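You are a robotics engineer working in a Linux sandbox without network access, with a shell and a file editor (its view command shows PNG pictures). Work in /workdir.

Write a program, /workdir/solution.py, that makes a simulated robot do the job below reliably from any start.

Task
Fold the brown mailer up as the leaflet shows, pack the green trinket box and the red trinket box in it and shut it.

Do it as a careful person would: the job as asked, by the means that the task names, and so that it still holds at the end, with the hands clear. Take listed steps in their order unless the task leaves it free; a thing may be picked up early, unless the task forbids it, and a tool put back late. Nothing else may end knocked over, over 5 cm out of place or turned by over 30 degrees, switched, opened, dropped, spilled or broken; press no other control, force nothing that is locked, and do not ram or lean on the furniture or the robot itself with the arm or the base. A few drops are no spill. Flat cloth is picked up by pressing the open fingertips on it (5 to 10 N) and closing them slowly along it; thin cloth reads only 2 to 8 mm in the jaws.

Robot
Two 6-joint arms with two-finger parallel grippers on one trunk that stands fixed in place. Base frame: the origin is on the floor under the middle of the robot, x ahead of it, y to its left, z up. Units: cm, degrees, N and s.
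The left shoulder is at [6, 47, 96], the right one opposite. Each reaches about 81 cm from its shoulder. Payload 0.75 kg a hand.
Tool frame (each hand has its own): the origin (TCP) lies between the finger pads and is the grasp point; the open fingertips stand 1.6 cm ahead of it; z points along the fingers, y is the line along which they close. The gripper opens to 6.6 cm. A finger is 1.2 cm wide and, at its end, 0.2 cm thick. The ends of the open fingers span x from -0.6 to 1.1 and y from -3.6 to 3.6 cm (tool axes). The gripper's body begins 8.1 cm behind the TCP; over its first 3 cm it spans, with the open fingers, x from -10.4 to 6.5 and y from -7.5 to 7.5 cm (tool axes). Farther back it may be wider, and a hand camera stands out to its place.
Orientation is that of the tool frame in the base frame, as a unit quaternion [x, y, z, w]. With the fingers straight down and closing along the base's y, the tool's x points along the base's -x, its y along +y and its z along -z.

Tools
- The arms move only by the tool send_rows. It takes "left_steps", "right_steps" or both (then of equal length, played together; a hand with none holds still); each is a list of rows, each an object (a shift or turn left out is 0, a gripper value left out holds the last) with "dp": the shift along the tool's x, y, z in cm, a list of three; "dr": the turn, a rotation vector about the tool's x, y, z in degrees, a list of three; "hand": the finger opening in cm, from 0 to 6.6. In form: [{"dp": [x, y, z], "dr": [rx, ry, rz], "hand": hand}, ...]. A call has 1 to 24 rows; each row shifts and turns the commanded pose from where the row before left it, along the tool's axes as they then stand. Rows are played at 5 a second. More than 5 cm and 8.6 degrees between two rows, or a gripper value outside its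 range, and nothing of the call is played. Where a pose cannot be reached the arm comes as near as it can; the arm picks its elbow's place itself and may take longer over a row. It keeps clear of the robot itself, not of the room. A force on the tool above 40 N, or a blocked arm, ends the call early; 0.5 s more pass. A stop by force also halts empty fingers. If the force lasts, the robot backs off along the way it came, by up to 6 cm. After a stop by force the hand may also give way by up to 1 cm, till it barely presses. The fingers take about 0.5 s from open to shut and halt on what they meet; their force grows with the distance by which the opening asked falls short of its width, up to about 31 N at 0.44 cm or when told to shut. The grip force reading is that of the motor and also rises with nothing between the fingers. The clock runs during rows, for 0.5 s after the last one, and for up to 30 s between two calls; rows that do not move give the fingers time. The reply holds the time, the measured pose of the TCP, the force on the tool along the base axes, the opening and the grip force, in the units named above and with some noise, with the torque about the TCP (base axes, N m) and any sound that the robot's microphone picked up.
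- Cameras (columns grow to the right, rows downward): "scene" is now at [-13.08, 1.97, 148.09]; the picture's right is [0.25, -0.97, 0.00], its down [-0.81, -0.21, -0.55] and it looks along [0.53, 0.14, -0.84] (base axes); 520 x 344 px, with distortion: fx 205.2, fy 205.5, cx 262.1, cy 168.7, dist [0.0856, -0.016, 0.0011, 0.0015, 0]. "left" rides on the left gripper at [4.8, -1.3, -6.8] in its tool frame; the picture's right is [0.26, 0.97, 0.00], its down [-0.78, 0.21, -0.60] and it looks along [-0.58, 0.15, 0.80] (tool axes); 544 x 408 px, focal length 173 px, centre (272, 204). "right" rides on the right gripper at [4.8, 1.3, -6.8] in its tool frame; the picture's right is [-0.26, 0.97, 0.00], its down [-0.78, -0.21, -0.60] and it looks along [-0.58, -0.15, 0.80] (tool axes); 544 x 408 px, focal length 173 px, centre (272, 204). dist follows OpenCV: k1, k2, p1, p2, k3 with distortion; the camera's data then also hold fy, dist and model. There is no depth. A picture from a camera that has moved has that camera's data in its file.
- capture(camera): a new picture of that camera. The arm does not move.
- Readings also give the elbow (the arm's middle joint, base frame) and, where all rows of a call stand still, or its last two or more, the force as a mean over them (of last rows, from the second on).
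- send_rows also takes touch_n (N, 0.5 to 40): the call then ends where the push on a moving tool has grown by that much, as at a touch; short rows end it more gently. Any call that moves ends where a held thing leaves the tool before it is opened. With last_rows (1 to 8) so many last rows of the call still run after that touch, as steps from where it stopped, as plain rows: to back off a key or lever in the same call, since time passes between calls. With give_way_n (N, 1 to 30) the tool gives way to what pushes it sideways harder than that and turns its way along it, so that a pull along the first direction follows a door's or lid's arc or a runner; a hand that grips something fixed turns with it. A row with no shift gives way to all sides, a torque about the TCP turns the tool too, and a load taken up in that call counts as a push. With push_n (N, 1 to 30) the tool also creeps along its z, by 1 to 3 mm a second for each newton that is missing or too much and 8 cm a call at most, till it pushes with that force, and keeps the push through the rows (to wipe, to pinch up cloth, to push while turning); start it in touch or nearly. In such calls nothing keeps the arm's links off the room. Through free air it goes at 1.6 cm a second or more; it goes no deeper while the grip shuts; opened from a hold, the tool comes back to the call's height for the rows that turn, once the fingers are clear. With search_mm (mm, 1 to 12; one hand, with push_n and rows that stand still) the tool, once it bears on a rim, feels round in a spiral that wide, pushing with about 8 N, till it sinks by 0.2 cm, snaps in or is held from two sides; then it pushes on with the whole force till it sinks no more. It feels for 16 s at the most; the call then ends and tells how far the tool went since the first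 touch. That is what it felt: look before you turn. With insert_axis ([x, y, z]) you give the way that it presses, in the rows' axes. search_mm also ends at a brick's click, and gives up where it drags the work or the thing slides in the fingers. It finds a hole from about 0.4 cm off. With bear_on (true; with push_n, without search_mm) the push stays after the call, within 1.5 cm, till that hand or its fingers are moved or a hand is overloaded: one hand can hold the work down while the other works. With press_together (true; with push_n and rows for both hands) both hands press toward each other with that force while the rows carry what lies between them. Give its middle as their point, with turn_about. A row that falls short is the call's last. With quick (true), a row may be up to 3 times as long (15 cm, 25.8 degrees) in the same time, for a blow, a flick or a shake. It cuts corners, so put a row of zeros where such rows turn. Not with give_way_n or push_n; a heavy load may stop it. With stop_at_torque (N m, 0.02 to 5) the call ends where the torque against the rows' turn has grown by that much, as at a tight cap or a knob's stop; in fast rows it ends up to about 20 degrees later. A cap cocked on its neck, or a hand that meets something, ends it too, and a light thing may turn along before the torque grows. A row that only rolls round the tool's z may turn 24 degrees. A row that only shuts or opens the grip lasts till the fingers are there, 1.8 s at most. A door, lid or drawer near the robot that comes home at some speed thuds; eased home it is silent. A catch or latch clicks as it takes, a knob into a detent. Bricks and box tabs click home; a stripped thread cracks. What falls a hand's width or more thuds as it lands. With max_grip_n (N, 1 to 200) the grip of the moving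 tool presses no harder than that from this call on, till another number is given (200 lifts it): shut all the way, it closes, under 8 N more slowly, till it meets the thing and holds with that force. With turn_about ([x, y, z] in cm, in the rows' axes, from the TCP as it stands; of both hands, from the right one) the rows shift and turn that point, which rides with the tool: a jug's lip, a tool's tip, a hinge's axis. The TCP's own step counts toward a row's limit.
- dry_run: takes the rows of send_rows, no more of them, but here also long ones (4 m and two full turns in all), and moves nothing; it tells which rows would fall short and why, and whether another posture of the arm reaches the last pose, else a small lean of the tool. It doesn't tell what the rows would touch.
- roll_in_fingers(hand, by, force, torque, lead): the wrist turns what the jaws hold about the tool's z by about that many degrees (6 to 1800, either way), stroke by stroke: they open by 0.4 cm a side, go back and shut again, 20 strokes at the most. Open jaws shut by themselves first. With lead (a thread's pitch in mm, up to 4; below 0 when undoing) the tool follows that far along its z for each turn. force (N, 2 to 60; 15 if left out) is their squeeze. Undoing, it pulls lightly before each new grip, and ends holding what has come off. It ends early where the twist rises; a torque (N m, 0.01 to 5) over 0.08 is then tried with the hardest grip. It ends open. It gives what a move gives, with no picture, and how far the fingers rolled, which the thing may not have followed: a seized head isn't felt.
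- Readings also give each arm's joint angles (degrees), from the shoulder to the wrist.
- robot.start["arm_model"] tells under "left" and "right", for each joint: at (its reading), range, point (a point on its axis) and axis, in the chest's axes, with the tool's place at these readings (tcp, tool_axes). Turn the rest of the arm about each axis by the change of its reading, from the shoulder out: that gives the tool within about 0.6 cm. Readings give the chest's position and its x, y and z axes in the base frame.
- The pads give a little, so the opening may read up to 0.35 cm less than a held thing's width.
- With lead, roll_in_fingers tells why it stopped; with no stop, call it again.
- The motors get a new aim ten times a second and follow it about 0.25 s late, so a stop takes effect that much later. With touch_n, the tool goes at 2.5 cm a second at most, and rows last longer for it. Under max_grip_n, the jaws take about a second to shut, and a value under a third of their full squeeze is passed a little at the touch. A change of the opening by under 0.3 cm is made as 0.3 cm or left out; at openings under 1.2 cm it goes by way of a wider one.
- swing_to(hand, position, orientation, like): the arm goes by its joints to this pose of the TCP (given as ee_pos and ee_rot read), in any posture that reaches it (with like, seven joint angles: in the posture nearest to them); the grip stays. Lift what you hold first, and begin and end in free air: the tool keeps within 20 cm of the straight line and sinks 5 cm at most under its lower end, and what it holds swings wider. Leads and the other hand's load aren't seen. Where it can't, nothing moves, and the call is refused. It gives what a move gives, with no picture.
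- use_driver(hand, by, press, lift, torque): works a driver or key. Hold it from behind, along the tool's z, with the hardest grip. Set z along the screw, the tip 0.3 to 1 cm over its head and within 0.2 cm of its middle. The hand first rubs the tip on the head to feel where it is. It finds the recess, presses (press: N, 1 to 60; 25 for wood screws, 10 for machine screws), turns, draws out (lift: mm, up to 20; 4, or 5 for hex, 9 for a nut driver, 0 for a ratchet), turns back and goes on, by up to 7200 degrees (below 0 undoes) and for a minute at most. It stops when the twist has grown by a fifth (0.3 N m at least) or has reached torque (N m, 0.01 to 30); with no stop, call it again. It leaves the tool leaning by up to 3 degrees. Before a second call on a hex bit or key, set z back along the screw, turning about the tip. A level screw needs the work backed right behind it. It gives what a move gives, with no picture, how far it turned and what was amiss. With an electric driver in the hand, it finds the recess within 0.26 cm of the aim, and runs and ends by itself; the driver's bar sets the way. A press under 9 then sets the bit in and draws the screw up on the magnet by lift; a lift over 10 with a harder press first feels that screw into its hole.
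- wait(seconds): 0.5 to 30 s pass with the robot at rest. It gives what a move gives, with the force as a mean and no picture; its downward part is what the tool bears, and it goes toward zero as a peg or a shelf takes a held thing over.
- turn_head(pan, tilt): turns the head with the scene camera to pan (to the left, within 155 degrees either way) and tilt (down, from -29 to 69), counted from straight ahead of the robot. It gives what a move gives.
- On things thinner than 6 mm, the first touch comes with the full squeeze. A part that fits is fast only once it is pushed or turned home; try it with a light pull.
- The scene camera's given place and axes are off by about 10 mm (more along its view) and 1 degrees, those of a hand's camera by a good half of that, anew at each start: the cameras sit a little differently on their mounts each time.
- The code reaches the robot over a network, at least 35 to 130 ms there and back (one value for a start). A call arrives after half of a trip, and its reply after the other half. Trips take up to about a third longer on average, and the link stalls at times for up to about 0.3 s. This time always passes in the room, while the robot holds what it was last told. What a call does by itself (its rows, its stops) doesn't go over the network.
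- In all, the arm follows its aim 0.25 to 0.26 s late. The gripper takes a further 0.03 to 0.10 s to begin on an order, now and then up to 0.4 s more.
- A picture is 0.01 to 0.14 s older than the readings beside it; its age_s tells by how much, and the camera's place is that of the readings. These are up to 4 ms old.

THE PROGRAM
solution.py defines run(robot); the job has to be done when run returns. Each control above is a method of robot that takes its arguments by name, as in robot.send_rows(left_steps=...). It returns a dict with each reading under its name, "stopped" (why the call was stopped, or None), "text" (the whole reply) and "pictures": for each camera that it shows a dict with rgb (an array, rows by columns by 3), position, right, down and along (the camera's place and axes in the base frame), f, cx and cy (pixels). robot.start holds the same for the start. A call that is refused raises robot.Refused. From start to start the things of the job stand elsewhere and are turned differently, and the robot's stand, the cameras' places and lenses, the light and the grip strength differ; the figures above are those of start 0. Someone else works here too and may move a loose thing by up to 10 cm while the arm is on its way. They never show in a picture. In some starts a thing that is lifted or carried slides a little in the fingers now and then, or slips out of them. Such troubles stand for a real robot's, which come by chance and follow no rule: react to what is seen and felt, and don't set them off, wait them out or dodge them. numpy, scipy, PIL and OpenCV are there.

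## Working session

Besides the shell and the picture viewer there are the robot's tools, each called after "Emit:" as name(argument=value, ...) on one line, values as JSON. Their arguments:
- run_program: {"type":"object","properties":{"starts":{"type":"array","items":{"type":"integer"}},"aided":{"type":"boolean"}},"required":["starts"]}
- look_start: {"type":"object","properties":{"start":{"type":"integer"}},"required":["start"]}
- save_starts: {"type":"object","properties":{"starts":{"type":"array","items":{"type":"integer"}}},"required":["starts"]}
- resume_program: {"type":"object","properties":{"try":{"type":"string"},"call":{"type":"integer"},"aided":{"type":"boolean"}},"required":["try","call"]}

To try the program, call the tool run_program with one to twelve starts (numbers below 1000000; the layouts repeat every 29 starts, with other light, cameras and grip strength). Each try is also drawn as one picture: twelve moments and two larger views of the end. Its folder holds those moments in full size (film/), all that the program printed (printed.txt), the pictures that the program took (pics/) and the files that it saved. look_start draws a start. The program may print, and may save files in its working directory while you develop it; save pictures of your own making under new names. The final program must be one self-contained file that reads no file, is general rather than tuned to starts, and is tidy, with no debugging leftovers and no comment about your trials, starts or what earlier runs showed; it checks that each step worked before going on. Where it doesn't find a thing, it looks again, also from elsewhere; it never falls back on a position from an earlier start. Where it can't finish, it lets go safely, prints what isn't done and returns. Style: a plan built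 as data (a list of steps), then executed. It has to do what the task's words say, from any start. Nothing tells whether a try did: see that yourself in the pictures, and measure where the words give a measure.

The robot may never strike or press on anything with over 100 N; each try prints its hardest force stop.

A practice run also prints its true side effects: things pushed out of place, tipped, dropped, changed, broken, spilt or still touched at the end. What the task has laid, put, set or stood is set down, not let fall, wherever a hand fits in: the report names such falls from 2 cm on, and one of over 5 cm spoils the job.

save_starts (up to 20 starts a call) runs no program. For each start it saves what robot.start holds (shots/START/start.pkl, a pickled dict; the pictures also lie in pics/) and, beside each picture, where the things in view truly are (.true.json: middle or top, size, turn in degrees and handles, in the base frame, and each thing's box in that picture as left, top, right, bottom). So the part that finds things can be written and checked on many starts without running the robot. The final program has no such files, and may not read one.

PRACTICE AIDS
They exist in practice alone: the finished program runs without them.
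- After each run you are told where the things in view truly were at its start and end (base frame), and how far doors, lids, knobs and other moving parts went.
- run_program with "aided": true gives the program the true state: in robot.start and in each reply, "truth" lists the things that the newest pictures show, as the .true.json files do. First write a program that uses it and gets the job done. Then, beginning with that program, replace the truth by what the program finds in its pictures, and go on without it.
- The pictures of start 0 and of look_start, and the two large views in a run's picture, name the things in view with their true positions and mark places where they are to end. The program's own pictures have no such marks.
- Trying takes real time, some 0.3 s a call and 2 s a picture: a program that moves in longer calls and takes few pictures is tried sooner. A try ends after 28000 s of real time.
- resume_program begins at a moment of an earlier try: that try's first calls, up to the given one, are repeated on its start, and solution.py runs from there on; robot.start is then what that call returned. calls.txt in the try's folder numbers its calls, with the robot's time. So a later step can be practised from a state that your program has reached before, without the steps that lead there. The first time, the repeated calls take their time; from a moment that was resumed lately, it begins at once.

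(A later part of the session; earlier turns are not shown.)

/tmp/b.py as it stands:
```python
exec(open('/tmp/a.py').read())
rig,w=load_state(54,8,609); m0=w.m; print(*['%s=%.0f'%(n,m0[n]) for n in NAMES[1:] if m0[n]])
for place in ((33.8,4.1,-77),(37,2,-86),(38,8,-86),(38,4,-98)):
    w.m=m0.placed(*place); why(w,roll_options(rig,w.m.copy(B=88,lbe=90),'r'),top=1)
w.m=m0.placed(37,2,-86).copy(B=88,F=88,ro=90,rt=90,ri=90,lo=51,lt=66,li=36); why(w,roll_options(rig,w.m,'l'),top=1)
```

```bash
cd /workdir/v2; cat shift.py track.py sight.py board.py
```

```text
def clearance(w, m):
    """How far the mailer is from the other things, and its floor from hanging over the table's edge."""
    X = cloud_of(m)[0]; point, normal = w.edge; floor = rectangle(m.pos, m.yaw, 8.3, 5.6)
    gaps = [box_gap((X - centre) @ axes, half).min() for name, (centre, axes, half) in w.things.items() if name != 'platform' and name not in w.packed]
    return min(((floor - point) @ normal).min() + 1.5, *gaps)
def slide_path(w, goal):
    """Places from the mailer's own to the goal (x, y, yaw) that are clear of other things, or None."""
    m = w.m; start = np.r_[m.pos[:2], m.yaw]; first = clearance(w, m)
    for bulge in sorted(itertools.product((0, -3, 3, -6), (0, -3, 3, 6), (0, -15, 15)), key=lambda b: np.linalg.norm(b * np.array([1, 1, 0.25]))):
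        length = np.linalg.norm((abs(goal - start) + 2 * np.abs(bulge)) * [1, 1, 0.25]); steps = np.linspace(0, 1, math.ceil(length / 2.2) + 1)
        path = [m.placed(*(start + (goal - start) * t + 4 * t * (1 - t) * np.array(bulge))) for t in steps]
        if all(clearance(w, place) > min(0.9, first - 0.3 + t * length / 8) for place, t in zip(path[1:], steps[1:])): return path
    return None

DRAG_SPOTS = {'left': ((-5, 0), (-5, 8.3), (-11, 0), (0, 15), (-5, -8.3), (-5, 18)), 'right': ((6, -3), (11, 0), (10.5, -8.2), (16.5, -2), (5, -8.5), (6, 8.3))}
def drag_options(a, path):
    def make(spot, R, share):
        marks = [Mark(place.at('floor', *spot, THICK / 2 - lowest(R, 0)), R, 0, place, (*NAMES, 'table')) for place in path]
        return [Mark(marks[0].p + 3 * UP, R, 0, path[0])] + marks
    for spot, (lean, R) in itertools.product(DRAG_SPOTS[a.h], attitudes((0, 14, 28, 40), 90)):
        effort = max(reach_cost(a, place.at('floor', *spot), R) for place in (path[0], path[-1]))
        if effort < 3: yield option((lean / 35) ** 2 + 0.05 * max(0, 12 - math.hypot(*spot)), a, make, spot, R, 0, counted=effort)
def drag(rig, w, path):
    """A fingertip of each hand presses on the flat blank and slides it."""
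    stroke = choose_pair(rig, w, drag_options(rig.right, path), lambda a, stroke: drag_options(a, path), in_step=True); describe(w, stroke); pair = stroke, stroke.hold; force, level = 8.0, {}
    for own in pair:
        a, k = own.arm, own.marks[1]; (begin if own is stroke else approach)(rig, w, own)
        rig.move(a, [(k.p + 0.7 * UP, k.R)], speed=1.0); rig.move(a, [(k.p, k.R, None, -5 * UP)], speed=0.4); bear_down(rig, a, force); level[a] = a.pose()[0][2] + 0.05
    for i in range(2, len(stroke.marks)):
        plans = {}
        for own in pair:
            a, k = own.arm, own.marks[i]; a.planted = False; step = k.p - own.marks[i - 1].p
            plans[a] = rig.rows(a, [(np.r_[k.p[:2], min(a.pose()[0][2], level[a])], k.R, None, force * (0.5 * step / max(np.linalg.norm(step), 0.5) - UP))], 0.7)
        n = max(map(len, plans.values())); rig.play({a: stretched(rows, n) for a, rows in plans.items()}); trace(rig, rig.left, 'drag'); trace(rig, rig.right, 'drag', True)
    for own in pair: withdraw(rig, own.arm, 4 * UP)
def carry(rig, w, path):
    """One hand takes the mailer by its front wall and slides it."""
    def make(x, side, flip):
        marks = [Mark(place.at('F', x, -9.0), place.axes('F') @ rot([0, 0, side]) @ frame([0, 1, 0], y=[0, 0, flip]), 3.0, place, ('F',)) for place in path]
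        first, last = marks[0], marks[-1]
        return [Mark(first.p - 4.5 * first.R[:, 2], first.R, 3.0, path[0]), *marks, Mark(last.p - 4.5 * last.R[:, 2], last.R, 3.0, path[-1])]
    spots = (-2.4, 2.4) if any(rolled_in(w.m, side) for side in 'lr') else (-2.4, 2.4, -5, 5)
    stroke = choose(w, [option(abs(x) / 10 + (side / 30) ** 2, a, make, x, side, flip) for a, x, side, flip in itertools.product(rig.arms, spots, (0, 20, -20, 35, -35), (1, -1))])
    a, marks = stroke.arm, stroke.marks; describe(w, stroke); begin(rig, w, stroke); take(rig, a, marks[1]); trace(rig, a, 'grip')
    rig.move(a, [(k.p + 0.15 * UP, k.R) for k in marks[2:-1]], speed=1.2, turn=3); rig.move(a, [(marks[-2].p, marks[-2].R)]); rig.settle(a, 0.2, 2); trace(rig, a, 'carried', True); release(rig, a, 3.0, 5)
def slide(rig, w, path):
    """Slide the mailer along the path, as far as the hands get in one go."""
    for part in (path, path[:len(path) // 2 + 1], path[:3]):
        with contextlib.suppress(NoRoom):
            (carry if w.m['F'] > 55 else drag)(rig, w, part); w.m = part[-1]; return
    raise Trouble('the mailer cannot be slid')

HOMES = {'blank': (40, 10, -75), 'walls': (36.5, 2, -86), 'box': (37, 2, -86)}
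PLACES = np.array(list(itertools.product(np.arange(28.5, 45, 1.5), np.arange(-2.5, 23, 1.5), np.arange(-104, -34, 6))))
def remoteness(place, other): return np.linalg.norm((np.asarray(place) - other) * [1.2, 1, 0.2], axis=-1)
def shapes_before(m, steps):
    """The mailer's shape as each of the steps will find it."""
    return list(itertools.accumulate(steps[:-1], lambda shape, step: shape.copy(**step.result), initial=m))
def hardship(rig, w, steps, m):
    """How hard the steps are with the mailer lying so: the worst cost, and much more for each one from the first that can't be done."""
    worst = 0.0
    for i, (step, shape) in enumerate(zip(steps, shapes_before(m, steps))):
        try: worst = max(worst, step.plan(rig, w.having(shape), *step.subject).cost) if step.plan else worst
        except NoRoom: return worst + 20 * (len(steps) - i)
    return worst
def better_place(rig, w, steps):
    """The way to a place where the hands can do these steps, or None if the mailer may as well stay."""
    lowest_shape = w.m.copy(B=17) if 17 < w.m['B'] < 60 else w.m; here = np.r_[w.m.pos[:2], w.m.yaw]
    best, path, tried = hardship(rig, w, steps, w.m) - 0.5 + 10 * (clearance(w, lowest_shape) < 0.3), None, [here]; log('  here %.1f' % best)
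    for place in PLACES[np.argsort(remoteness(PLACES, HOMES[steps[0].stage]) + 0.1 * remoteness(PLACES, here))]:
        if best < 4.2 + 0.35 * len(tried) or len(tried) > 12: break
        if remoteness(tried, place).min() < 2.2 or clearance(w, lowest_shape.placed(*place)) < 1.2: continue
        way = slide_path(w, place); tried.append(place); cost = hardship(rig, w, steps, way[-1]) if way else np.inf; log('  place', fmt(place), '%.1f' % cost)
        if cost < best: best, path = cost, way
    return path

def box_corners(centre, axes, half): return centre + (half * np.array(list(itertools.product((-1, 1), repeat=3)))) @ axes.T
def blank_out(w, v):
    """Take no note of where the view shows a packed trinket box."""
    boxes = hull_mask(v, [box_corners(centre, axes, half + 0.4) for centre, axes, half in map(w.things.get, w.packed)])
    v.kind[..., 1:] *= 1 - boxes[..., None] * (w.m['L'] < 68)
def weigh_pixels(w, v):
    """What each pixel adds (in square cm) where the model covers it: less if it shows no card, more if it does and the table should lie behind."""
    point, normal = w.edge; angles = np.radians(np.arange(0, 360, 6)); ring = w.m.pos + 34 * np.c_[np.cos(angles), np.sin(angles), 0 * angles]
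    ring -= np.minimum((ring - point) @ normal - 1, 0)[:, None] * normal; ahead = v.axes[:, 2]; level = ahead * [1, 1, 0]
    ring -= np.minimum((ring - v.eye) @ ahead - 4, 0)[:, None] * level / max(level @ level, 0.05)
    table = hull_mask(v, [ring]) & ~hull_mask(v, [box_corners(centre, axes, half + 0.8) for name, (centre, axes, half) in w.things.items() if name != 'platform' and name not in w.packed])
    v.worth = (v.kind[..., 0] * table - v.kind[..., 1]) * np.float32((w.m.pos - v.eye) @ ahead / v.f[0]) ** 2
def agreement(m, views):
    """How well the mailer's area and contour match the views."""
    total, polygons = 0.0, corners(m)
    for v in views:
        _, u, n, behind = outline(v, m.frames()); trust = 1.0 if v.arm else 0.4
        total += trust * 0.7 * cv2.sumElems(v.worth * draw([v.project(P) for P in polygons], v.worth.shape))[0]
        if len(u):
            known = sample(v.kind, u + 2.5 * n)[:, :2].sum(1); known = np.where(behind, known, sample(v.kind, u - 2.5 * n)[:, :2].sum(1) * sample(v.kind, u + 2.5 * n)[:, 1] + sample(v.kind, u + 2.5 * n)[:, 0] * 0.5)
            total += trust * (edge_scores(v, u, n, behind, 2)[0].max(1) - 0.35 * np.minimum(known, 1)).sum()
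    return total
RANGES = {'F': (0, 110, 5), 'B': (0, 94, 2), 'L': (0, 98, 2.5), 'T': (0, 125, 6), 'e': (-54, 94, 6), 'w': (-6, 94, 6), 'o': (0, 92, 4), 't': (0, 100, 6), 'i': (0, 180, 6)}
def scan(m, name, views, likely):
    """The mailer with the angle of one crease, or the curl of a side flap, that matches the views best. likely: the angles expected, the likeliest first."""
    if name[-1] == 'o' and len(likely) > 1:
        flap = lambda outer, rolled: levelled(m.copy(**{name: outer, name[0] + 't': rolled, name[0] + 'i': 0}))
        shapes = [flap(90, 180)] + [flap(outer, rolled) for outer in range(0, 73, 9) for rolled in range(0, 45 + 3 * outer // 2, 15)]
    else: shapes = [m.copy(**{name: angle}) for angle in np.arange(*RANGES[name[-1]]) if len(likely) > 1 or abs(angle - m[name]) < 30]
    shapes = [m] + [shape for shape in shapes if corners(shape)[IDX[name]][:, 2].min() > TABLE_Z - 0.3]
    return max(shapes, key=lambda shape: agreement(shape, views) - min(abs(shape[name] - angle) + 8 * i for i, angle in enumerate(likely)) / 6)
def held_fast(m):
    """The creases that keep their angle because a side wall is rolled in, or the lid tucked in."""
    sides = [side for side in 'lr' if m[side + 'o'] > 75]
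    return [side + part for side in sides for part in ('o', 't', 'i', 'fe', 'be')] + ['F'] * bool(sides) + ['lw', 'rw'] * int(m['L'] > 68)
def play_of(m):
    """How far each crease may have gone by itself: one that is still flat hardly moves."""
    return {**{name: 2.5 if m[name] else 0.6 for name in NAMES}, **dict.fromkeys(held_fast(m), 0.01)}
def levelled(m):
    """The mailer standing level, with no crease bent the wrong way, those that are nearly flat quite so, and those that are held fast square."""
    angles = np.clip(m.ang, *np.transpose([(0, 0)] + [RANGES[name[-1]][:2] for name in NAMES[1:]])); m = Mailer(m.pos, Rz(m.yaw), angles * (abs(angles) > 2.5))
    for side in 'lr':
        rolled = m[side + 't'] + m[side + 'i']; m[side + 't'] = min(0.82 * rolled, 20 + 0.45 * rolled); m[side + 'i'] = rolled - m[side + 't']
    return m.copy(**dict.fromkeys(held_fast(m), 90))
def refit(m, views, doubt):
    """The mailer's place by the panels that have stayed as they were, then the angles of the others, then all together."""
    loose = LINEAGE[:, [IDX[name] for name in doubt if len(doubt[name]) > 1]].any(1)
    for v in views: v.eye, v.axes = v.eye0, v.axes0
    m = fit(m, views, play_of(m), (14, 9, 6, 4), (1.5, 5.0), skip=loose)[0]
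    for name in sorted(doubt, key=lambda name: (name[-1] != 'o', IDX[name])):
        if name[-1] == 'o' or name not in held_fast(m): m = scan(m, name, views, doubt[name][::-1] if name[-1] not in 'ti' else (m[name],))
    for ear in ('lfe', 'lbe', 'rfe', 'rbe'):
        if m[ear] > 55 and ear not in (*doubt, *held_fast(m)): m = scan(m, ear, views, (m[ear],))
    spread = {**play_of(m), **{name: 2.0 if name[-1] == 'i' else 6.0 for name in doubt if name not in held_fast(m)}}
    m = levelled(fit(m, views, spread, (5, 3, 3))[0])
    return agreement(m, views), mismatch(m, views), m, [(v.eye, v.axes) for v in views]
def mismatch(m, views):
    """The area (square cm) at which the mailer and the hands' views disagree."""
    wrong = 0.0
    for v in views:
        inside = draw([v.project(P) for P in corners(m)], v.worth.shape); rim = around(inside, 2) | around(1 - inside, 2)
        wrong += float((np.maximum(v.worth * (1 - 2.0 * inside), 0) * (1 - rim)).sum())
    return wrong
def track(w, views, doubt):
    """Fit the mailer to the views; if it doesn't match, search farther and doubt more. Returns whether it matches. doubt: {crease: (angle before, angle expected)}."""
    for v in views: weigh_pixels(w, v)
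    found = [refit(w.m, views, doubt)]; unsure = {side + 'o': (50, 90) for side in 'lr' if rolled_in(w.m, side)}
    for start in (w.m, w.m.copy(**{name: angles[0] for name, angles in doubt.items()})):
        if found[-1][1] < 45: break
        m = find_mailer(views, find_mailer(views, start, 14, range(-60, 61, 6))[1], 3, range(-6, 7, 2))[1]
        found.append(refit(m, views, {**{name: (m[name],) for name in NAMES[1:]}, **unsure, **doubt}))
    _, wrong, w.m, cameras = max(found, key=lambda fitted: fitted[0] - 15 * (fitted is not found[0]))
    for v, camera in zip(views, cameras): v.eye, v.axes = camera
    if wrong > 25 or len(found) > 1: log('    mis', [int(mismatch(w.m, [v])) for v in views], len(found))
    return wrong < 110

PLATFORM = np.array([[18.6, -70, 83.3], [18.6, 70, 83.3], [8, 70, 83.3], [8, -70, 83.3]])
def hull_mask(v, parts):
    """The pixels that these bodies cover, each given by some of its points."""
    mask = np.zeros(v.rgb.shape[:2], np.uint8)
    for X in parts:
        X = X[(X - v.eye) @ v.axes[:, 2] > 2]
        if len(X) > 2: cv2.fillConvexPoly(mask, cv2.convexHull(np.clip(v.project(X), -3000, 3000).astype(np.int32)), 1)
    return mask
def arm_parts(a):
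    posture = Posture(a, a.q, a.opening); side = (posture.fingers - posture.p) @ posture.R[:, 1] > 0; ball = 4 * np.vstack([np.eye(3), -np.eye(3)])
    boxes = [posture.p + (b[:3] + b[3:] * np.array(list(itertools.product((-1, 1), repeat=3)))) @ posture.R.T for b in BODY]
    return [posture.fingers[side], posture.fingers[~side], *boxes, (posture.forearm[:, None] + ball).reshape(-1, 3)]
def platform_parts():
    return [np.array([[x, y + dy, 83.3] for x in (4, 18.6) for dy in (0, 6)]) for y in range(-42, 60, 6)]
def hand_view(rig, a):
    v = View(rig.picture(a.h), *a.camera()); v.info = np.diag(1 / np.repeat([0.12, 0.25], 3) ** 2); v.arm, v.q = a, a.q.copy()
    v.hidden = finger_mask(a, v, a.opening) | hull_mask(v, arm_parts(rig.other(a)) + platform_parts()); v.classify()
    return v
def head_view(rig):
    """A picture of the head's camera, placed as the last fit has found it or else as the robot gives it."""
    pic = rig.picture('scene'); v = View(pic, *(rig.head or (pic['position'], np.column_stack([pic['right'], pic['down'], pic['along']])))); v.arm = None
    v.info = np.diag(1 / np.repeat([0.15, 0.1] if rig.head else [1.5, 1.5], 3) ** 2)
    v.hidden = hull_mask(v, [part for a in rig.arms for part in arm_parts(a)] + platform_parts()); v.classify()
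    return v

def aimed(a, target, toward, distance, spin):
    """The pose at which the hand's camera sees the target clear of the fingers. toward: from the camera to the target."""
    R = frame(toward, x=-UP) @ Rz(spin) @ rot([0, 8, 0]); return target - toward * distance - R @ (a.cam_p - TIP), R
def go_and_see(rig, w, a, target, views, need=3.0):
    """Take the hand to the best of these views of the target that is clear. views: (cost, azimuth, elevation, distance)."""
    other, found = standing(rig.other(a)), []
    for (cost, azimuth, elevation, distance), spin in itertools.product(views, (0, 25, -25)):
        q = a.solve(*aimed(a, target, -Rz(azimuth) @ [cosd(elevation), 0, sind(elevation)], distance, spin))
        if allowed(q): found.append((cost + (spin / 40) ** 2 + strain(q), len(found), q))
    for q in itertools.islice((q for _, _, q in sorted(found) if w.room(Posture(a, q, 6.6), other=other) > need), 2):
        with contextlib.suppress(NoWay):
            travel(rig, w, a, q, 6.6); rig.settle(a, 0.6, 1); return
    stand_by(rig, w, a)
def with_both(rig, w, near, go):
    """Move both arms by go(arm), first the one nearer to a point. One that is held up draws back and goes last."""
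    waiting = sorted(rig.arms, key=lambda a: np.linalg.norm(a.pose()[0] - near))
    for turn in range(6):
        if not waiting: return
        a = waiting.pop(0)
        try: go(a)
        except Trouble as trouble:
            log('  HELD UP', trouble); waiting.append(a)
            with contextlib.suppress(Trouble):
                if turn or not isinstance(trouble, NoWay): withdraw(rig, a, -4 * a.pose()[1][:, 2])
def views_of_mailer(m, a, wide):
    return [(((turn - wide) / 35) ** 2 + ((elevation - 54) / 14) ** 2 + ((distance - 28) / 8) ** 2, m.yaw - 90 + SIGN[a.h] * turn, elevation, distance)
            for turn, elevation, distance in itertools.product((25, 40, 55, 70, 85, 100), (46, 54, 62, 70), (28, 33, 38))]
def all_views(rig, w):
    """What the three cameras see, without the trinket boxes that are packed."""
    views = [hand_view(rig, a) for a in rig.arms] + [head_view(rig)]
    for v in views: blank_out(w, v)
    return views
def look(rig, w, doubt):
    """Look at the mailer from both sides and from the head, and fit it. doubt: {crease: (angle before, angle expected)}."""
    X, owner = cloud_of(w.m); loose = LINEAGE[:, [IDX[name] for name in doubt]].any(1)[owner]; target = (X[loose if loose.any() else slice(None)].mean(0) + w.m.pos) / 2
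    for wide in (65, 35, 90):
        with_both(rig, w, target, lambda a: go_and_see(rig, w, a, target, views_of_mailer(w.m, a, wide)))
        views = all_views(rig, w)
        if watched(rig, w, views, doubt, 'look', lambda: track(w, views, doubt)):
            rig.head = views[-1].eye, views[-1].axes; return
        target = w.m.pos
    raise Lost('the mailer does not look as it should')
def glance(rig, w, **play):
    """Fit the mailer to what the cameras see from where they are."""
    views = all_views(rig, w)
    def work():
        w.m = levelled(fit(w.m, views, {**play_of(w.m), **play}, (10, 7, 5, 3, 3))[0])
    watched(rig, w, views, {}, 'glance', work)
def check_still(rig, w):
    """See with the head's camera that the mailer lies where it was last seen."""
    views = [head_view(rig)]; here = find_mailer(views, w.m, 1, (-2, 0, 2))[0]; score, m = find_mailer(views, w.m, 12, range(-32, 33, 8))
    watched(rig, w, views, {}, 'still', lambda: None)
    if score > here + 0.1:
        log('  MOVED %.2f %.2f' % (here, score), fmt(m.pos - w.m.pos)); w.m = m; raise Moved('the mailer has moved')

def find_things(w, v):
    """The trinket boxes and their board, the leaflet and the table's edge, from the head's picture."""
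    near = np.r_[w.m.pos[:2] + [20, -12], TABLE_Z + 2 * (BOARD[2] + TRINKET[2])]
    for name, reach in (('red', 34), ('green', 14)):
        score, near, yaw = find_trinket(v, name, near, reach); w.things[name] = near - TRINKET[2] * UP, Rz(yaw), TRINKET; log(name, '%.2f' % score, fmt(near), yaw)
    w.things.pop('board', None); spot_board(w, v, w.things['red'][0], 14); w.edge = find_table_edge(v, w.m.pos); leaflet = find_leaflet(v, w.m.pos)
    if leaflet: w.things['leaflet'] = leaflet
def find_blank(rig, w):
    for pan, tilt in ((12, 52), (-15, 48), (40, 48)):
        rig.take(rig.robot.turn_head(pan=pan, tilt=tilt)); rig.head = None; v = head_view(rig)
        score, m = find_mailer([v], Mailer([40, 10, TABLE_Z + THICK / 2], np.eye(3)), 24, range(-180, 180, 4)); log('blank %.2f' % score, fmt(m.pos), m.yaw)
        if score > 1.0:
            w.m = m; find_things(w, v); return
    raise Trouble('the mailer is nowhere to be seen')
CALIBRATION_VIEWS = (10, 0, 0, 22), (35, -20, 60, 17), (20, 20, 110, 20), (40, 5, 10, 15), (25, 22, -60, 18), (15, -22, -110, 19)
def calibration_views(rig, w, a):
    """Pictures of the flat blank with the hand leaning and spun in several ways."""
    shots, s = [], SIGN[a.h]; stand_by(rig, w, rig.other(a), 4)
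    for k, (lean, swing, spin, height) in enumerate(CALIBRATION_VIEWS):
        for higher, more in itertools.product((0, 4), range(0, 45, 5)):
            R = stance(a.h, w.m.pos, lean + more, s * swing, s * spin); camera = R @ a.cam_R; toward = unit(unit(camera[:, 2] - 0.45 * camera[:, 1]) - UP)
            p = w.m.at('floor', 0, 3) + toward * (height + higher) / toward[2] - R @ (a.cam_p - TIP); q = a.solve(np.maximum(p, [30, -99, TABLE_Z + 9]), R)
            if allowed(q, -5) and w.room(Posture(a, q, 6.6), other=standing(rig.other(a))) > 3.5:
                travel(rig, w, a, q, (6.6, 4.0)[k % 2], 4); rig.settle(a, 0.3, 1); shots.append((a.opening, hand_view(rig, a))); break
    find_mount(a, shots)
    for opening, v in shots: v.hidden = finger_mask(a, v, opening); v.classify()
    return [v for _, v in shots]
def survey(rig, w):
    """Find the things, and learn from the flat blank where the hands and the cameras truly are."""
    for a in rig.arms[::-1]:
        q = a.q.copy(); inward_by = max(0, 15 - q[0]); q[[0, 5]] += inward_by; q[1] -= 1.5; rig.swing(a, q); stand_by(rig, w, a, 4)
    for _ in range(3):
        find_blank(rig, w); views = [v for a in rig.arms for v in calibration_views(rig, w, a)]; stand_by(rig, w, rig.right, 4); v = head_view(rig)
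        score, again = find_mailer([v], w.m, 12, range(-40, 41, 2))
        if np.linalg.norm(again.pos - w.m.pos) > 1.2 or abs(again.yaw - w.m.yaw) > 3: log('blank moved', fmt(again.pos), again.yaw); continue
        w.m, good = calibrate(rig, w.m, views); log('good', good)
        if min(good) >= 4:
            fit(w.m, [v], {}, (9, 6, 4, 3, 2), (1e-3, 1e-3), (1e-3, 1e-3), False); rig.head = v.eye, v.axes; log('head', fmt(v.eye - v.eye0), int(v.support)); find_things(w, v)
            for name in COLOURS[::-1]:
                with contextlib.suppress(Trouble): see_trinket(rig, w, name)
            return
    raise Trouble('the cameras and the arms do not agree')

PARKING = np.array([51.5, -21.5])
SHIFTS = np.array(list(itertools.product(np.arange(-30, 31.0), np.arange(-36, 25.0), [0])))
def riders(w, name):
    """What goes along when a thing is slid: the board with all that stands on it, or a trinket box alone."""
    carried = ['board'] + [colour for colour in COLOURS if ground_under(w, w.things[colour][0]) > TABLE_Z + 0.5]
    return carried if name in carried else [name]
def berth(w, names, shift):
    """How far these things keep from the mailer and from the other loose things while they are slid."""
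    grid = np.array(list(itertools.product(np.linspace(-1, 1, 5), np.linspace(-1, 1, 5), [-0.8])))
    X = np.vstack([cloud_of(w.m)[0]] + [centre + grid * half @ axes.T for name, (centre, axes, half) in w.things.items() if name in ('board', *COLOURS) and name not in names])
    return min(box_gap((X - centre - t * shift) @ axes * [1, 1, 0.5], half).min() for centre, axes, half in map(w.things.get, names) for t in np.linspace(0, 1, 7))
def way_to_park(w, names):
    """The shift that brings the trinket boxes nearest to where they are easy to grasp, and leaves them well on the table."""
    point, normal = w.edge; least = min(1.0, berth(w, names, np.zeros(3)) - 0.2)
    inside = np.min([(w.things[name][0] + SHIFTS - point) @ normal - (5 if name == 'board' else 3.5) for name in names], 0)
    off = np.max([np.linalg.norm((w.things[name][0] + SHIFTS)[:, :2] - PARKING, axis=1) for name in names[1:] or names], 0)
    shifts = SHIFTS[np.argsort(off + 0.15 * np.linalg.norm(SHIFTS, axis=1) + 100 * (inside < 0))[:200]]
    return next((shift for shift in shifts if berth(w, names, shift) > least), np.zeros(3))
def slide_options(rig, w, names, shift, turn):
    pivot = w.things[names[0]][0]; steps = np.linspace(0, 1, math.ceil(np.linalg.norm(shift) / 4) + 1)
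    def make(spot, R):
        marks = [Mark(pivot + t * shift + Rz(t * turn) @ (spot - pivot) - lowest(R, 0) * UP, Rz(t * turn) @ R, 0, w.m) for t in steps]
        return [Mark(marks[0].p + 3 * UP, R, 0, w.m), *marks]
    for a, (centre, _, half), share, (lean, R) in itertools.product(rig.arms, map(w.things.get, names[1:] or names), (0, 0.6), attitudes((0, 15, 28, 38, 46), 45)):
        spot = centre + half[2] * UP + share * min(half[:2]) * unit((SH[a.h] - centre) * [1, 1, 0])
        effort = max(reach_cost(a, spot, R), reach_cost(a, spot + shift, Rz(turn) @ R))
        if effort < 4: yield option((lean / 35) ** 2 + share + abs(np.cross(spot - pivot, unit(shift))[2]) / 8, a, make, spot, R, counted=effort)
def slide_things(rig, w, names, shift, turn=0.0):
    """The shut fingers press on the top of one of these things and slide them, as far as the hand gets in one go."""
    bare = w.having(w.m); bare.things = {name: box for name, box in w.things.items() if name not in names}
    for share in (1, 0.7, 0.4):
        for stroke in strokes(bare, slide_options(rig, w, names, share * shift, share * turn)):
            a, (first, *rest) = stroke.arm, stroke.marks[1:]; describe(w, stroke); begin(rig, w, stroke)
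            rig.move(a, [(first.p + 0.7 * UP, first.R)], speed=1.0); rig.settle(a); rig.move(a, [(first.p, first.R, None, -5.5 * UP)], speed=0.4); trace(rig, a, 'on', True)
            if abs(a.pose()[0][2] - first.p[2]) > 0.6: raise Moved('the fingers did not land on it')
            rig.move(a, [(k.p, k.R, None, 2.2 * unit(shift) - 5.5 * UP) for k in rest], speed=0.8, turn=3); trace(rig, a, 'drawn', True); withdraw(rig, a, 4 * UP)
            for name in names:
                centre, axes, half = w.things[name]; w.things[name] = centre + share * shift, Rz(share * turn) @ axes, half
            return
    raise NoRoom('the hands cannot slide the ' + names[0])
def park(rig, w, stroke):
    """Slide the board to where it is out of the mailer's way and the trinket boxes are within easy reach."""
    w.board_home = w.board_home or w.things['board']; names = riders(w, 'board'); shift = way_to_park(w, names); log('    park', fmt(shift))
    try:
        if np.linalg.norm(shift) > 2.5: slide_things(rig, w, names, shift)
    except Moved: recover(rig, w)
    for name in COLOURS: see_trinket(rig, w, name)
    w.parked = np.linalg.norm(way_to_park(w, riders(w, 'board'))) <= 2.5
def board_astray(w):
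    """The shift and the turn that would take the board back to where it was."""
    (centre, axes, _), (home, home_axes, _) = w.things['board'], w.board_home
    return (home - centre) * [1, 1, 0], (yaw_of(home_axes @ axes.T) + 45) % 90 - 45
def board_is_back(w):
    shift, turn = board_astray(w); return np.linalg.norm(shift) < 3.2 and abs(turn) < 15
def see_board(rig, w): spot_board(w, look_down_on(rig, w, w.things['board'][0]), w.things['board'][0], 7)
def put_back(rig, w, stroke):
    """Slide the empty board back, keeping it off the mailer."""
    see_board(rig, w); shift, turn = board_astray(w); log('    astray', fmt(shift), turn)
    if board_is_back(w): return
    shift = max(shift + SHIFTS[np.linalg.norm(SHIFTS, axis=1) < 2.3], key=lambda other: min(berth(w, ['board'], other), 1.2) - 0.2 * np.linalg.norm(other - shift))
    slide_things(rig, w, ['board'], shift, turn); see_board(rig, w); log('    astray', *board_astray(w))
```

```bash
cd /workdir/v2; cat rec.py | head -120; cat ed.py; cat /tmp/a.py; cat b.py; ls /workdir/runs | tail -14
```

```text
import pickle, time, traceback, base64, sys
np.set_printoptions(precision=2, suppress=True, linewidth=200)
LOG = []; OUT = []; HEARD = []; WORLD = []; BASE = [0]; LOOKS = []; TRUTH = {}; SEEN = {}; T0 = time.time(); STATES = {}
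RESUME = []; STOP = None; STEPS = [999]; OVERRIDE = False; DETAIL = True
def log(*a):
    if not OUT: OUT.append(open('out.txt', 'w', buffering=1))
    print(*a, file=OUT[0])
def record(rig, rep):
    HEARD.extend(l for l in rep.get('text', '').split('\n') if any(x in l.lower() for x in ('sound', 'hear', 'click', 'thud')))
    TRUTH.update({t['name']: dict(t, stamp=len(LOG)) for t in rep.get('truth', [])})
    LOG.append(({k: v for k, v in rep.items() if k not in ('text', 'pictures')}, {a.h: (a.q.copy(), getattr(a, 'goal', None)) for a in rig.arms}))
def save_log():
    log('END calls %d real %.0f s cpu %.0f s' % (len(LOG), time.time() - T0, time.process_time())); pickle.dump(LOG, open('log.pkl', 'wb')); pickle.dump(LOOKS, open('looks.pkl', 'wb')); pickle.dump(STATES, open('states.pkl', 'wb'))
SHORT = {'front wall': 'F', 'back wall': 'B', 'lid': 'L', 'tuck flap': 'T'}
for _s in ('left', 'right'):
    for _n, _a in [('front ear', 'fe'), ('back ear', 'be'), ('outer wall', 'o'), ('wall top', 't'), ('inner wall', 'i'), ('lid wing', 'w')]:
        SHORT[_s + ' ' + _n] = _s[0] + _a
def angles(full=False):
    T = {t['name'].replace('brown mailer', '').strip() or 'floor': t for t in TRUTH.values()}
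    new = {SHORT[n]: t['now'] for n, t in sorted(T.items()) if n in SHORT and abs(t['now'] - (0 if full else SEEN.get(SHORT[n], 0))) > (2.4 if full else 1.4)}; SEEN.update(new)
    s = ' '.join('%s=%.0f' % x for x in new.items())
    if 'floor' in T:
        f = T['floor']; x = np.r_[f['centre'][:2], f['yaw'] / 8, f['tilt'] / 8]
        if full or abs(x - SEEN.get('floor', 0)).max() > 0.12: SEEN['floor'] = x; s += ' |%s %.0f' % (fmt(f['centre'][:2]), f['yaw']) + (' t%d' % f['tilt'] if f['tilt'] else '')
    return s
def fmt(v, k=1): return ' '.join('%.*f' % (k, round(x, k) + 0.0) for x in v)
def trace(rig, a, tag='', shoot=False):
    if not DETAIL and not shoot: return
    ACTED[0] = len(LOG)
    m = WORLD[0].m; p, R = a.pose(); g, G = a.pose(a.goal); o = m.pos * [1, 1, 0] + TABLE_Z * UP
    log('    %s %s%d [%s] e[%s] F[%s] o%.1f g%.0f' % (tag, a.h[0], BASE[0] + len(LOG) - 1, fmt((p - o) @ m.R), fmt((p - g) @ m.R * 10, 0), fmt(a.force @ m.R, 0), a.opening, a.squeeze), angles(), *HEARD); HEARD.clear()
def plain(m): return m.pos.copy(), m.R.copy(), m.ang.copy()
def state_of(rig, w):
    return pickle.dumps(([{k: getattr(a, k) for k in ('zero', 'base', 'tip', 'cam_p', 'cam_R', 'sag', 'side', 'load', 'goal', 'planted', 'cmd')} for a in rig.arms], rig.head, dict(w.__dict__, m=plain(w.m)), [plain(x) for x in LAST]))
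def checkpoint(rig, w): STATES[BASE[0] + len(LOG) - 1] = state_of(rig, w)
def resumed(robot):
    if RESUME: robot.start = robot.wait(seconds=0.5)
def restore(rig, w):
    WORLD[:] = [w]
    if not RESUME: return False
    states = [(c, pickle.loads(base64.b64decode(x))) for c, x in RESUME]
    call, (arms, rig.head, d, last) = min(states, key=lambda s: sum(abs(x['goal'] - a.q).sum() for a, x in zip(rig.arms, s[1][0])))
    BASE[0] = call + 1; w.__dict__.update(d); w.m = Mailer(*d['m']); LAST[:] = [Mailer(*x) for x in last]; w.tries.clear()
    for a, x in zip(rig.arms, arms): a.__dict__.update(x)
    rig.picture('scene')
    return True
def stop_here(step, w):
    STEPS[0] -= 1
    return STEPS[0] <= 0 or STOP and STOP in step.what and step.done(w)
def pack_view(v):
    return dict(png=cv2.imencode('.png', v.rgb)[1], f=v.f, c=v.c, dist=v.dist, eye=v.eye.copy(), axes=v.axes.copy(), info=v.info, hidden=cv2.imencode('.png', v.hidden)[1], h=v.arm and v.arm.h)
def unpack_view(d):
    v = View(dict(rgb=cv2.imdecode(d['png'], 1), f=d['f'][0], fy=d['f'][1], cx=d['c'][0] + 0.5, cy=d['c'][1] + 0.5, dist=d['dist']), d['eye'], d['axes']); v.info = d['info']; v.hidden = cv2.imdecode(d['hidden'], 0); v.arm = d['h']; v.classify()
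    return v
LAST = []; ACTED = [0]
def truth_prior(w, since):
    fresh = [t for t in TRUTH.values() if t['stamp'] >= since]; base = LAST[0].copy() if LAST else w.m.copy(); base.ang = w.m.ang.copy()
    t = true_mailer(fresh, base); m = (LAST[1] if LAST else w.m).copy(); m.ang = t.ang.copy()
    if LAST: m.pos = m.pos + m.R @ LAST[0].R.T @ (t.pos - LAST[0].pos); m.R = t.R @ LAST[0].R.T @ m.R
    return t, m, [SHORT[n] for n in (x['name'].replace('brown mailer', '').strip() for x in fresh) if n in SHORT]
def watched(rig, w, views, doubt, kind, work):
    entry = dict(kind=kind, call=BASE[0] + len(LOG) - 1, views=[pack_view(v) for v in views], m=plain(w.m), doubt=doubt, truth=dict(TRUTH), things=dict(w.things), packed=set(w.packed), edge=w.edge); LOOKS.append(entry)
    before = w.m; ok = work(); entry['got'] = entry['best'] = plain(w.m)
    if kind == 'still': return ok
    if not TRUTH:
        log('  =>' if kind == 'look' else '    glance', *['%s=%.0f' % (n, w.m[n]) for n in NAMES[1:] if (abs(w.m[n]) > 3 if kind == 'look' else abs(w.m[n] - before[n]) > 3)], '|%s %.0f' % (fmt(w.m.pos[:2]), w.m.yaw), [int(v.support) for v in views]); return ok
    t, prior, fresh = truth_prior(w, ACTED[0] + 2 if kind == 'look' else len(LOG) - 5); d = w.m.ang - prior.ang; off = np.r_[(w.m.pos - prior.pos)[:2], w.m.yaw - prior.yaw]; entry['fresh'] = fresh
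    wrong = abs(d).max() > 12 or abs(off * [1, 1, 0.25]).max() > 0.8; support = [int(v.support) for v in views]
    if wrong and OVERRIDE:
        m = fit(prior, views, {'*': 1.5})[0]; m.ang = (m.ang + prior.ang) / 2; w.m = Mailer(m.pos, Rz(m.yaw), m.ang); ok = True
    entry['best'] = w.m.pos.copy(), w.m.R.copy(), prior.ang
    if kind == 'look' and abs(off * [1, 1, 0.25]).max() < 0.8: LAST[:] = t, w.m.copy()
    log('  =>' if kind == 'look' else '    glance', angles(kind == 'look'), '| fit', fmt(off), support, *['%s%+.0f' % (n, x) for n, x in zip(NAMES, d) if abs(x) > 3], 'WRONG' * int(wrong))
    return ok
def against_truth(w, name, c, yaw):
    t = TRUTH.get(name + ' trinket box')
    if not t: return '[%s] %.0f' % (fmt(c), yaw)
    if not LAST: return '[%s] %.0f true [%s] %.0f' % (fmt(c), yaw, fmt(t['centre']), t['yaw'])
    A = LAST[1].R @ LAST[0].R.T; e = LAST[1].pos + A @ (np.array(t['centre']) - LAST[0].pos); e[2] = t['centre'][2]
    return 'err [%s] %.0f in mailer [%s] %.0f tilt %s' % (fmt(c - e), (yaw - t['yaw'] - yaw_of(A) + 90) % 180 - 90, fmt((e - w.m.pos) @ w.m.R), (t['yaw'] + yaw_of(A) - w.m.yaw + 90) % 180 - 90, t.get('tilt'))
def keep_view(w, v): LOOKS.append(dict(kind='trinket', call=BASE[0] + len(LOG) - 1, views=[pack_view(v)], m=plain(w.m), truth=dict(TRUTH), things=dict(w.things)))
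def overlay(v, m, k=2):
    im = cv2.resize(v.rgb, None, fx=k, fy=k, interpolation=cv2.INTER_CUBIC)
    ix, u, n, behind = outline(v, m.frames())
    for p, bh in zip(u, behind): cv2.circle(im, tuple(np.round((p + .5) * k - .5).astype(int).tolist()), 1, (0, 0, 255) if bh else (255, 0, 0), -1)
    return im
def true_mailer(truth, m=None):
    T = {t['name'].replace('brown mailer', '').strip() or 'floor': t for t in truth}
    m = Mailer([0, 0, 0], np.eye(3)) if m is None else m.copy()
    if 'floor' in T: m.pos = np.r_[T['floor']['centre'][:2], TABLE_Z + THICK / 2]; m.R = Rz(T['floor']['yaw'])
    for n, t in T.items():
        if n in SHORT: m[SHORT[n]] = t['now']
    if 'floor' in T and T['floor']['tilt'] == 0:
        fl = [(np.array(t['centre'][:2]), n) for n, t in T.items() if n in SHORT and not np.any(abs(m.ang[LINEAGE[IDX[SHORT[n]]]]) > 1)]
        if len(fl) > 3:
            CEN = dict(F=(0, -8.3), B=(0, 8.3), L=(0, 16.44), T=(0, 24.2), rfe=(10.46, -8.17), rbe=(10.46, 8.17), ro=(11, 0), rt=(13.98, 0), ri=(16.9, 0), rw=(9.13, 16.55))
            CEN.update({'l' + k[1:]: (-x, y) for k, (x, y) in list(CEN.items()) if k[0] == 'r'})
            A = np.array([complex(*CEN[SHORT[n]]) for p, n in fl] + [0]); B = np.array([complex(*p) for p, n in fl] + [complex(*m.pos[:2])])
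            r = ((B - B.mean()) * np.conj(A - A.mean())).sum(); r /= abs(r); c = B.mean() - r * A.mean()
            m.pos[:2] = c.real, c.imag; m.R = Rz(np.degrees(np.angle(r)))
    return m
def describe(w, s):
    m = w.m; k = s.marks[1]; h = s.hold
    log('  plan', s.arm.h, 'cost %.1f gap %.2f z[%s] x[%s]' % (s.cost, s.gap, fmt(k.R[:, 2] @ m.R), fmt(k.R[:, 0] @ m.R)), 'hold [%s] z[%s]' % (fmt((h.marks[-1].p - m.pos) @ m.R), fmt(h.marks[-1].R[:, 2] @ m.R)) if h else '')
def why(w, options, other=None, top=3):
    out = []; fails = {}
    for cost, a, make, counted in options:
        marks = make(); qs = joints_for(a, marks)
        if not qs:
            for i, k in enumerate(marks):
                q = a.solve(k.p, k.R); bad = 'far' if q is None else ','.join('q%d' % j for j in range(6) if not LIMITS[j, 0] <= q[j] <= LIMITS[j, 1])
                if bad: fails[a.h[0] + str(i) + bad] = fails.get(a.h[0] + str(i) + bad, 0) + 1; break
            continue
        P = [Posture(a, q, k.opening) for k, q in zip(marks, qs)]
        G = [(g, i, n) for i, (k, p) in enumerate(zip(marks, P)) for n, g in zip(['table', 'card', 'forearm'] + list(w.things), w.gaps(p, cloud_of(k.m), k.touch))] + [(p.apart(other), i, 'other') for i, (k, p) in enumerate(zip(marks, P)) if other and not k.alone]
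        g, i, n = min(G)
        if n == 'card':
            k = marks[i]; X, own = cloud_of(k.m); f, b = hand_gaps((X - k.p) @ k.R, k.opening); f = np.where([NAMES[j] in k.touch for j in own], 9, f - 0.4); b = b - 0.7
            n = ('finger-' + NAMES[own[f.argmin()]]) if f.min() < b.min() else 'body-' + NAMES[own[b.argmin()]]
def sub(f, a, b, n=1):
    p='/workdir/v2/'+f+'.py'; s=open(p).read()
    assert s.count(a)>=1, ('missing', f, a[:60])
    assert n==0 or s.count(a)==n, ('count', s.count(a), f, a[:60])
    open(p,'w').write(s.replace(a,b))
def func(f, name, text):
    """replace a top-level def"""
    import re
    p='/workdir/v2/'+f+'.py'; L=open(p).read().split('\n'); i=[k for k,l in enumerate(L) if l.startswith('def %s('%name) or l.startswith('class %s'%name+':') or l.startswith('class %s('%name)]; assert len(i)==1,(name,i); i=i[0]; j=i+1
    while j<len(L) and (L[j].startswith(' ') or L[j]=='' and j+1<len(L) and L[j+1].startswith(' ')): j+=1
    L[i:j]=text.strip('\n').split('\n') if text.strip() else []; open(p,'w').write('\n'.join(L))
exec(open('/workdir/v2/lib.py').read())
def load_state(run,start,call):
    S=pickle.load(open('/workdir/runs/%03d_start%s/states.pkl'%(run,start),'rb')); arms,head,d,last=pickle.loads(S[call])
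    class Robot: start=load(4)
    rig=Rig(Robot); w=World(None); w.__dict__.update(d); w.m=Mailer(*d['m']); WORLD[:]=[w]
    for a,x in zip(rig.arms,arms): a.__dict__.update(x); a.q=a.goal.copy()
    return rig,w
061_start3
061_start8
062_start0
062_start11
062_start12
062_start16
062_start18
062_start2
062_start20
062_start22
062_start25
062_start26
062_start3
062_start6cat: b.py: No such file or directory
```

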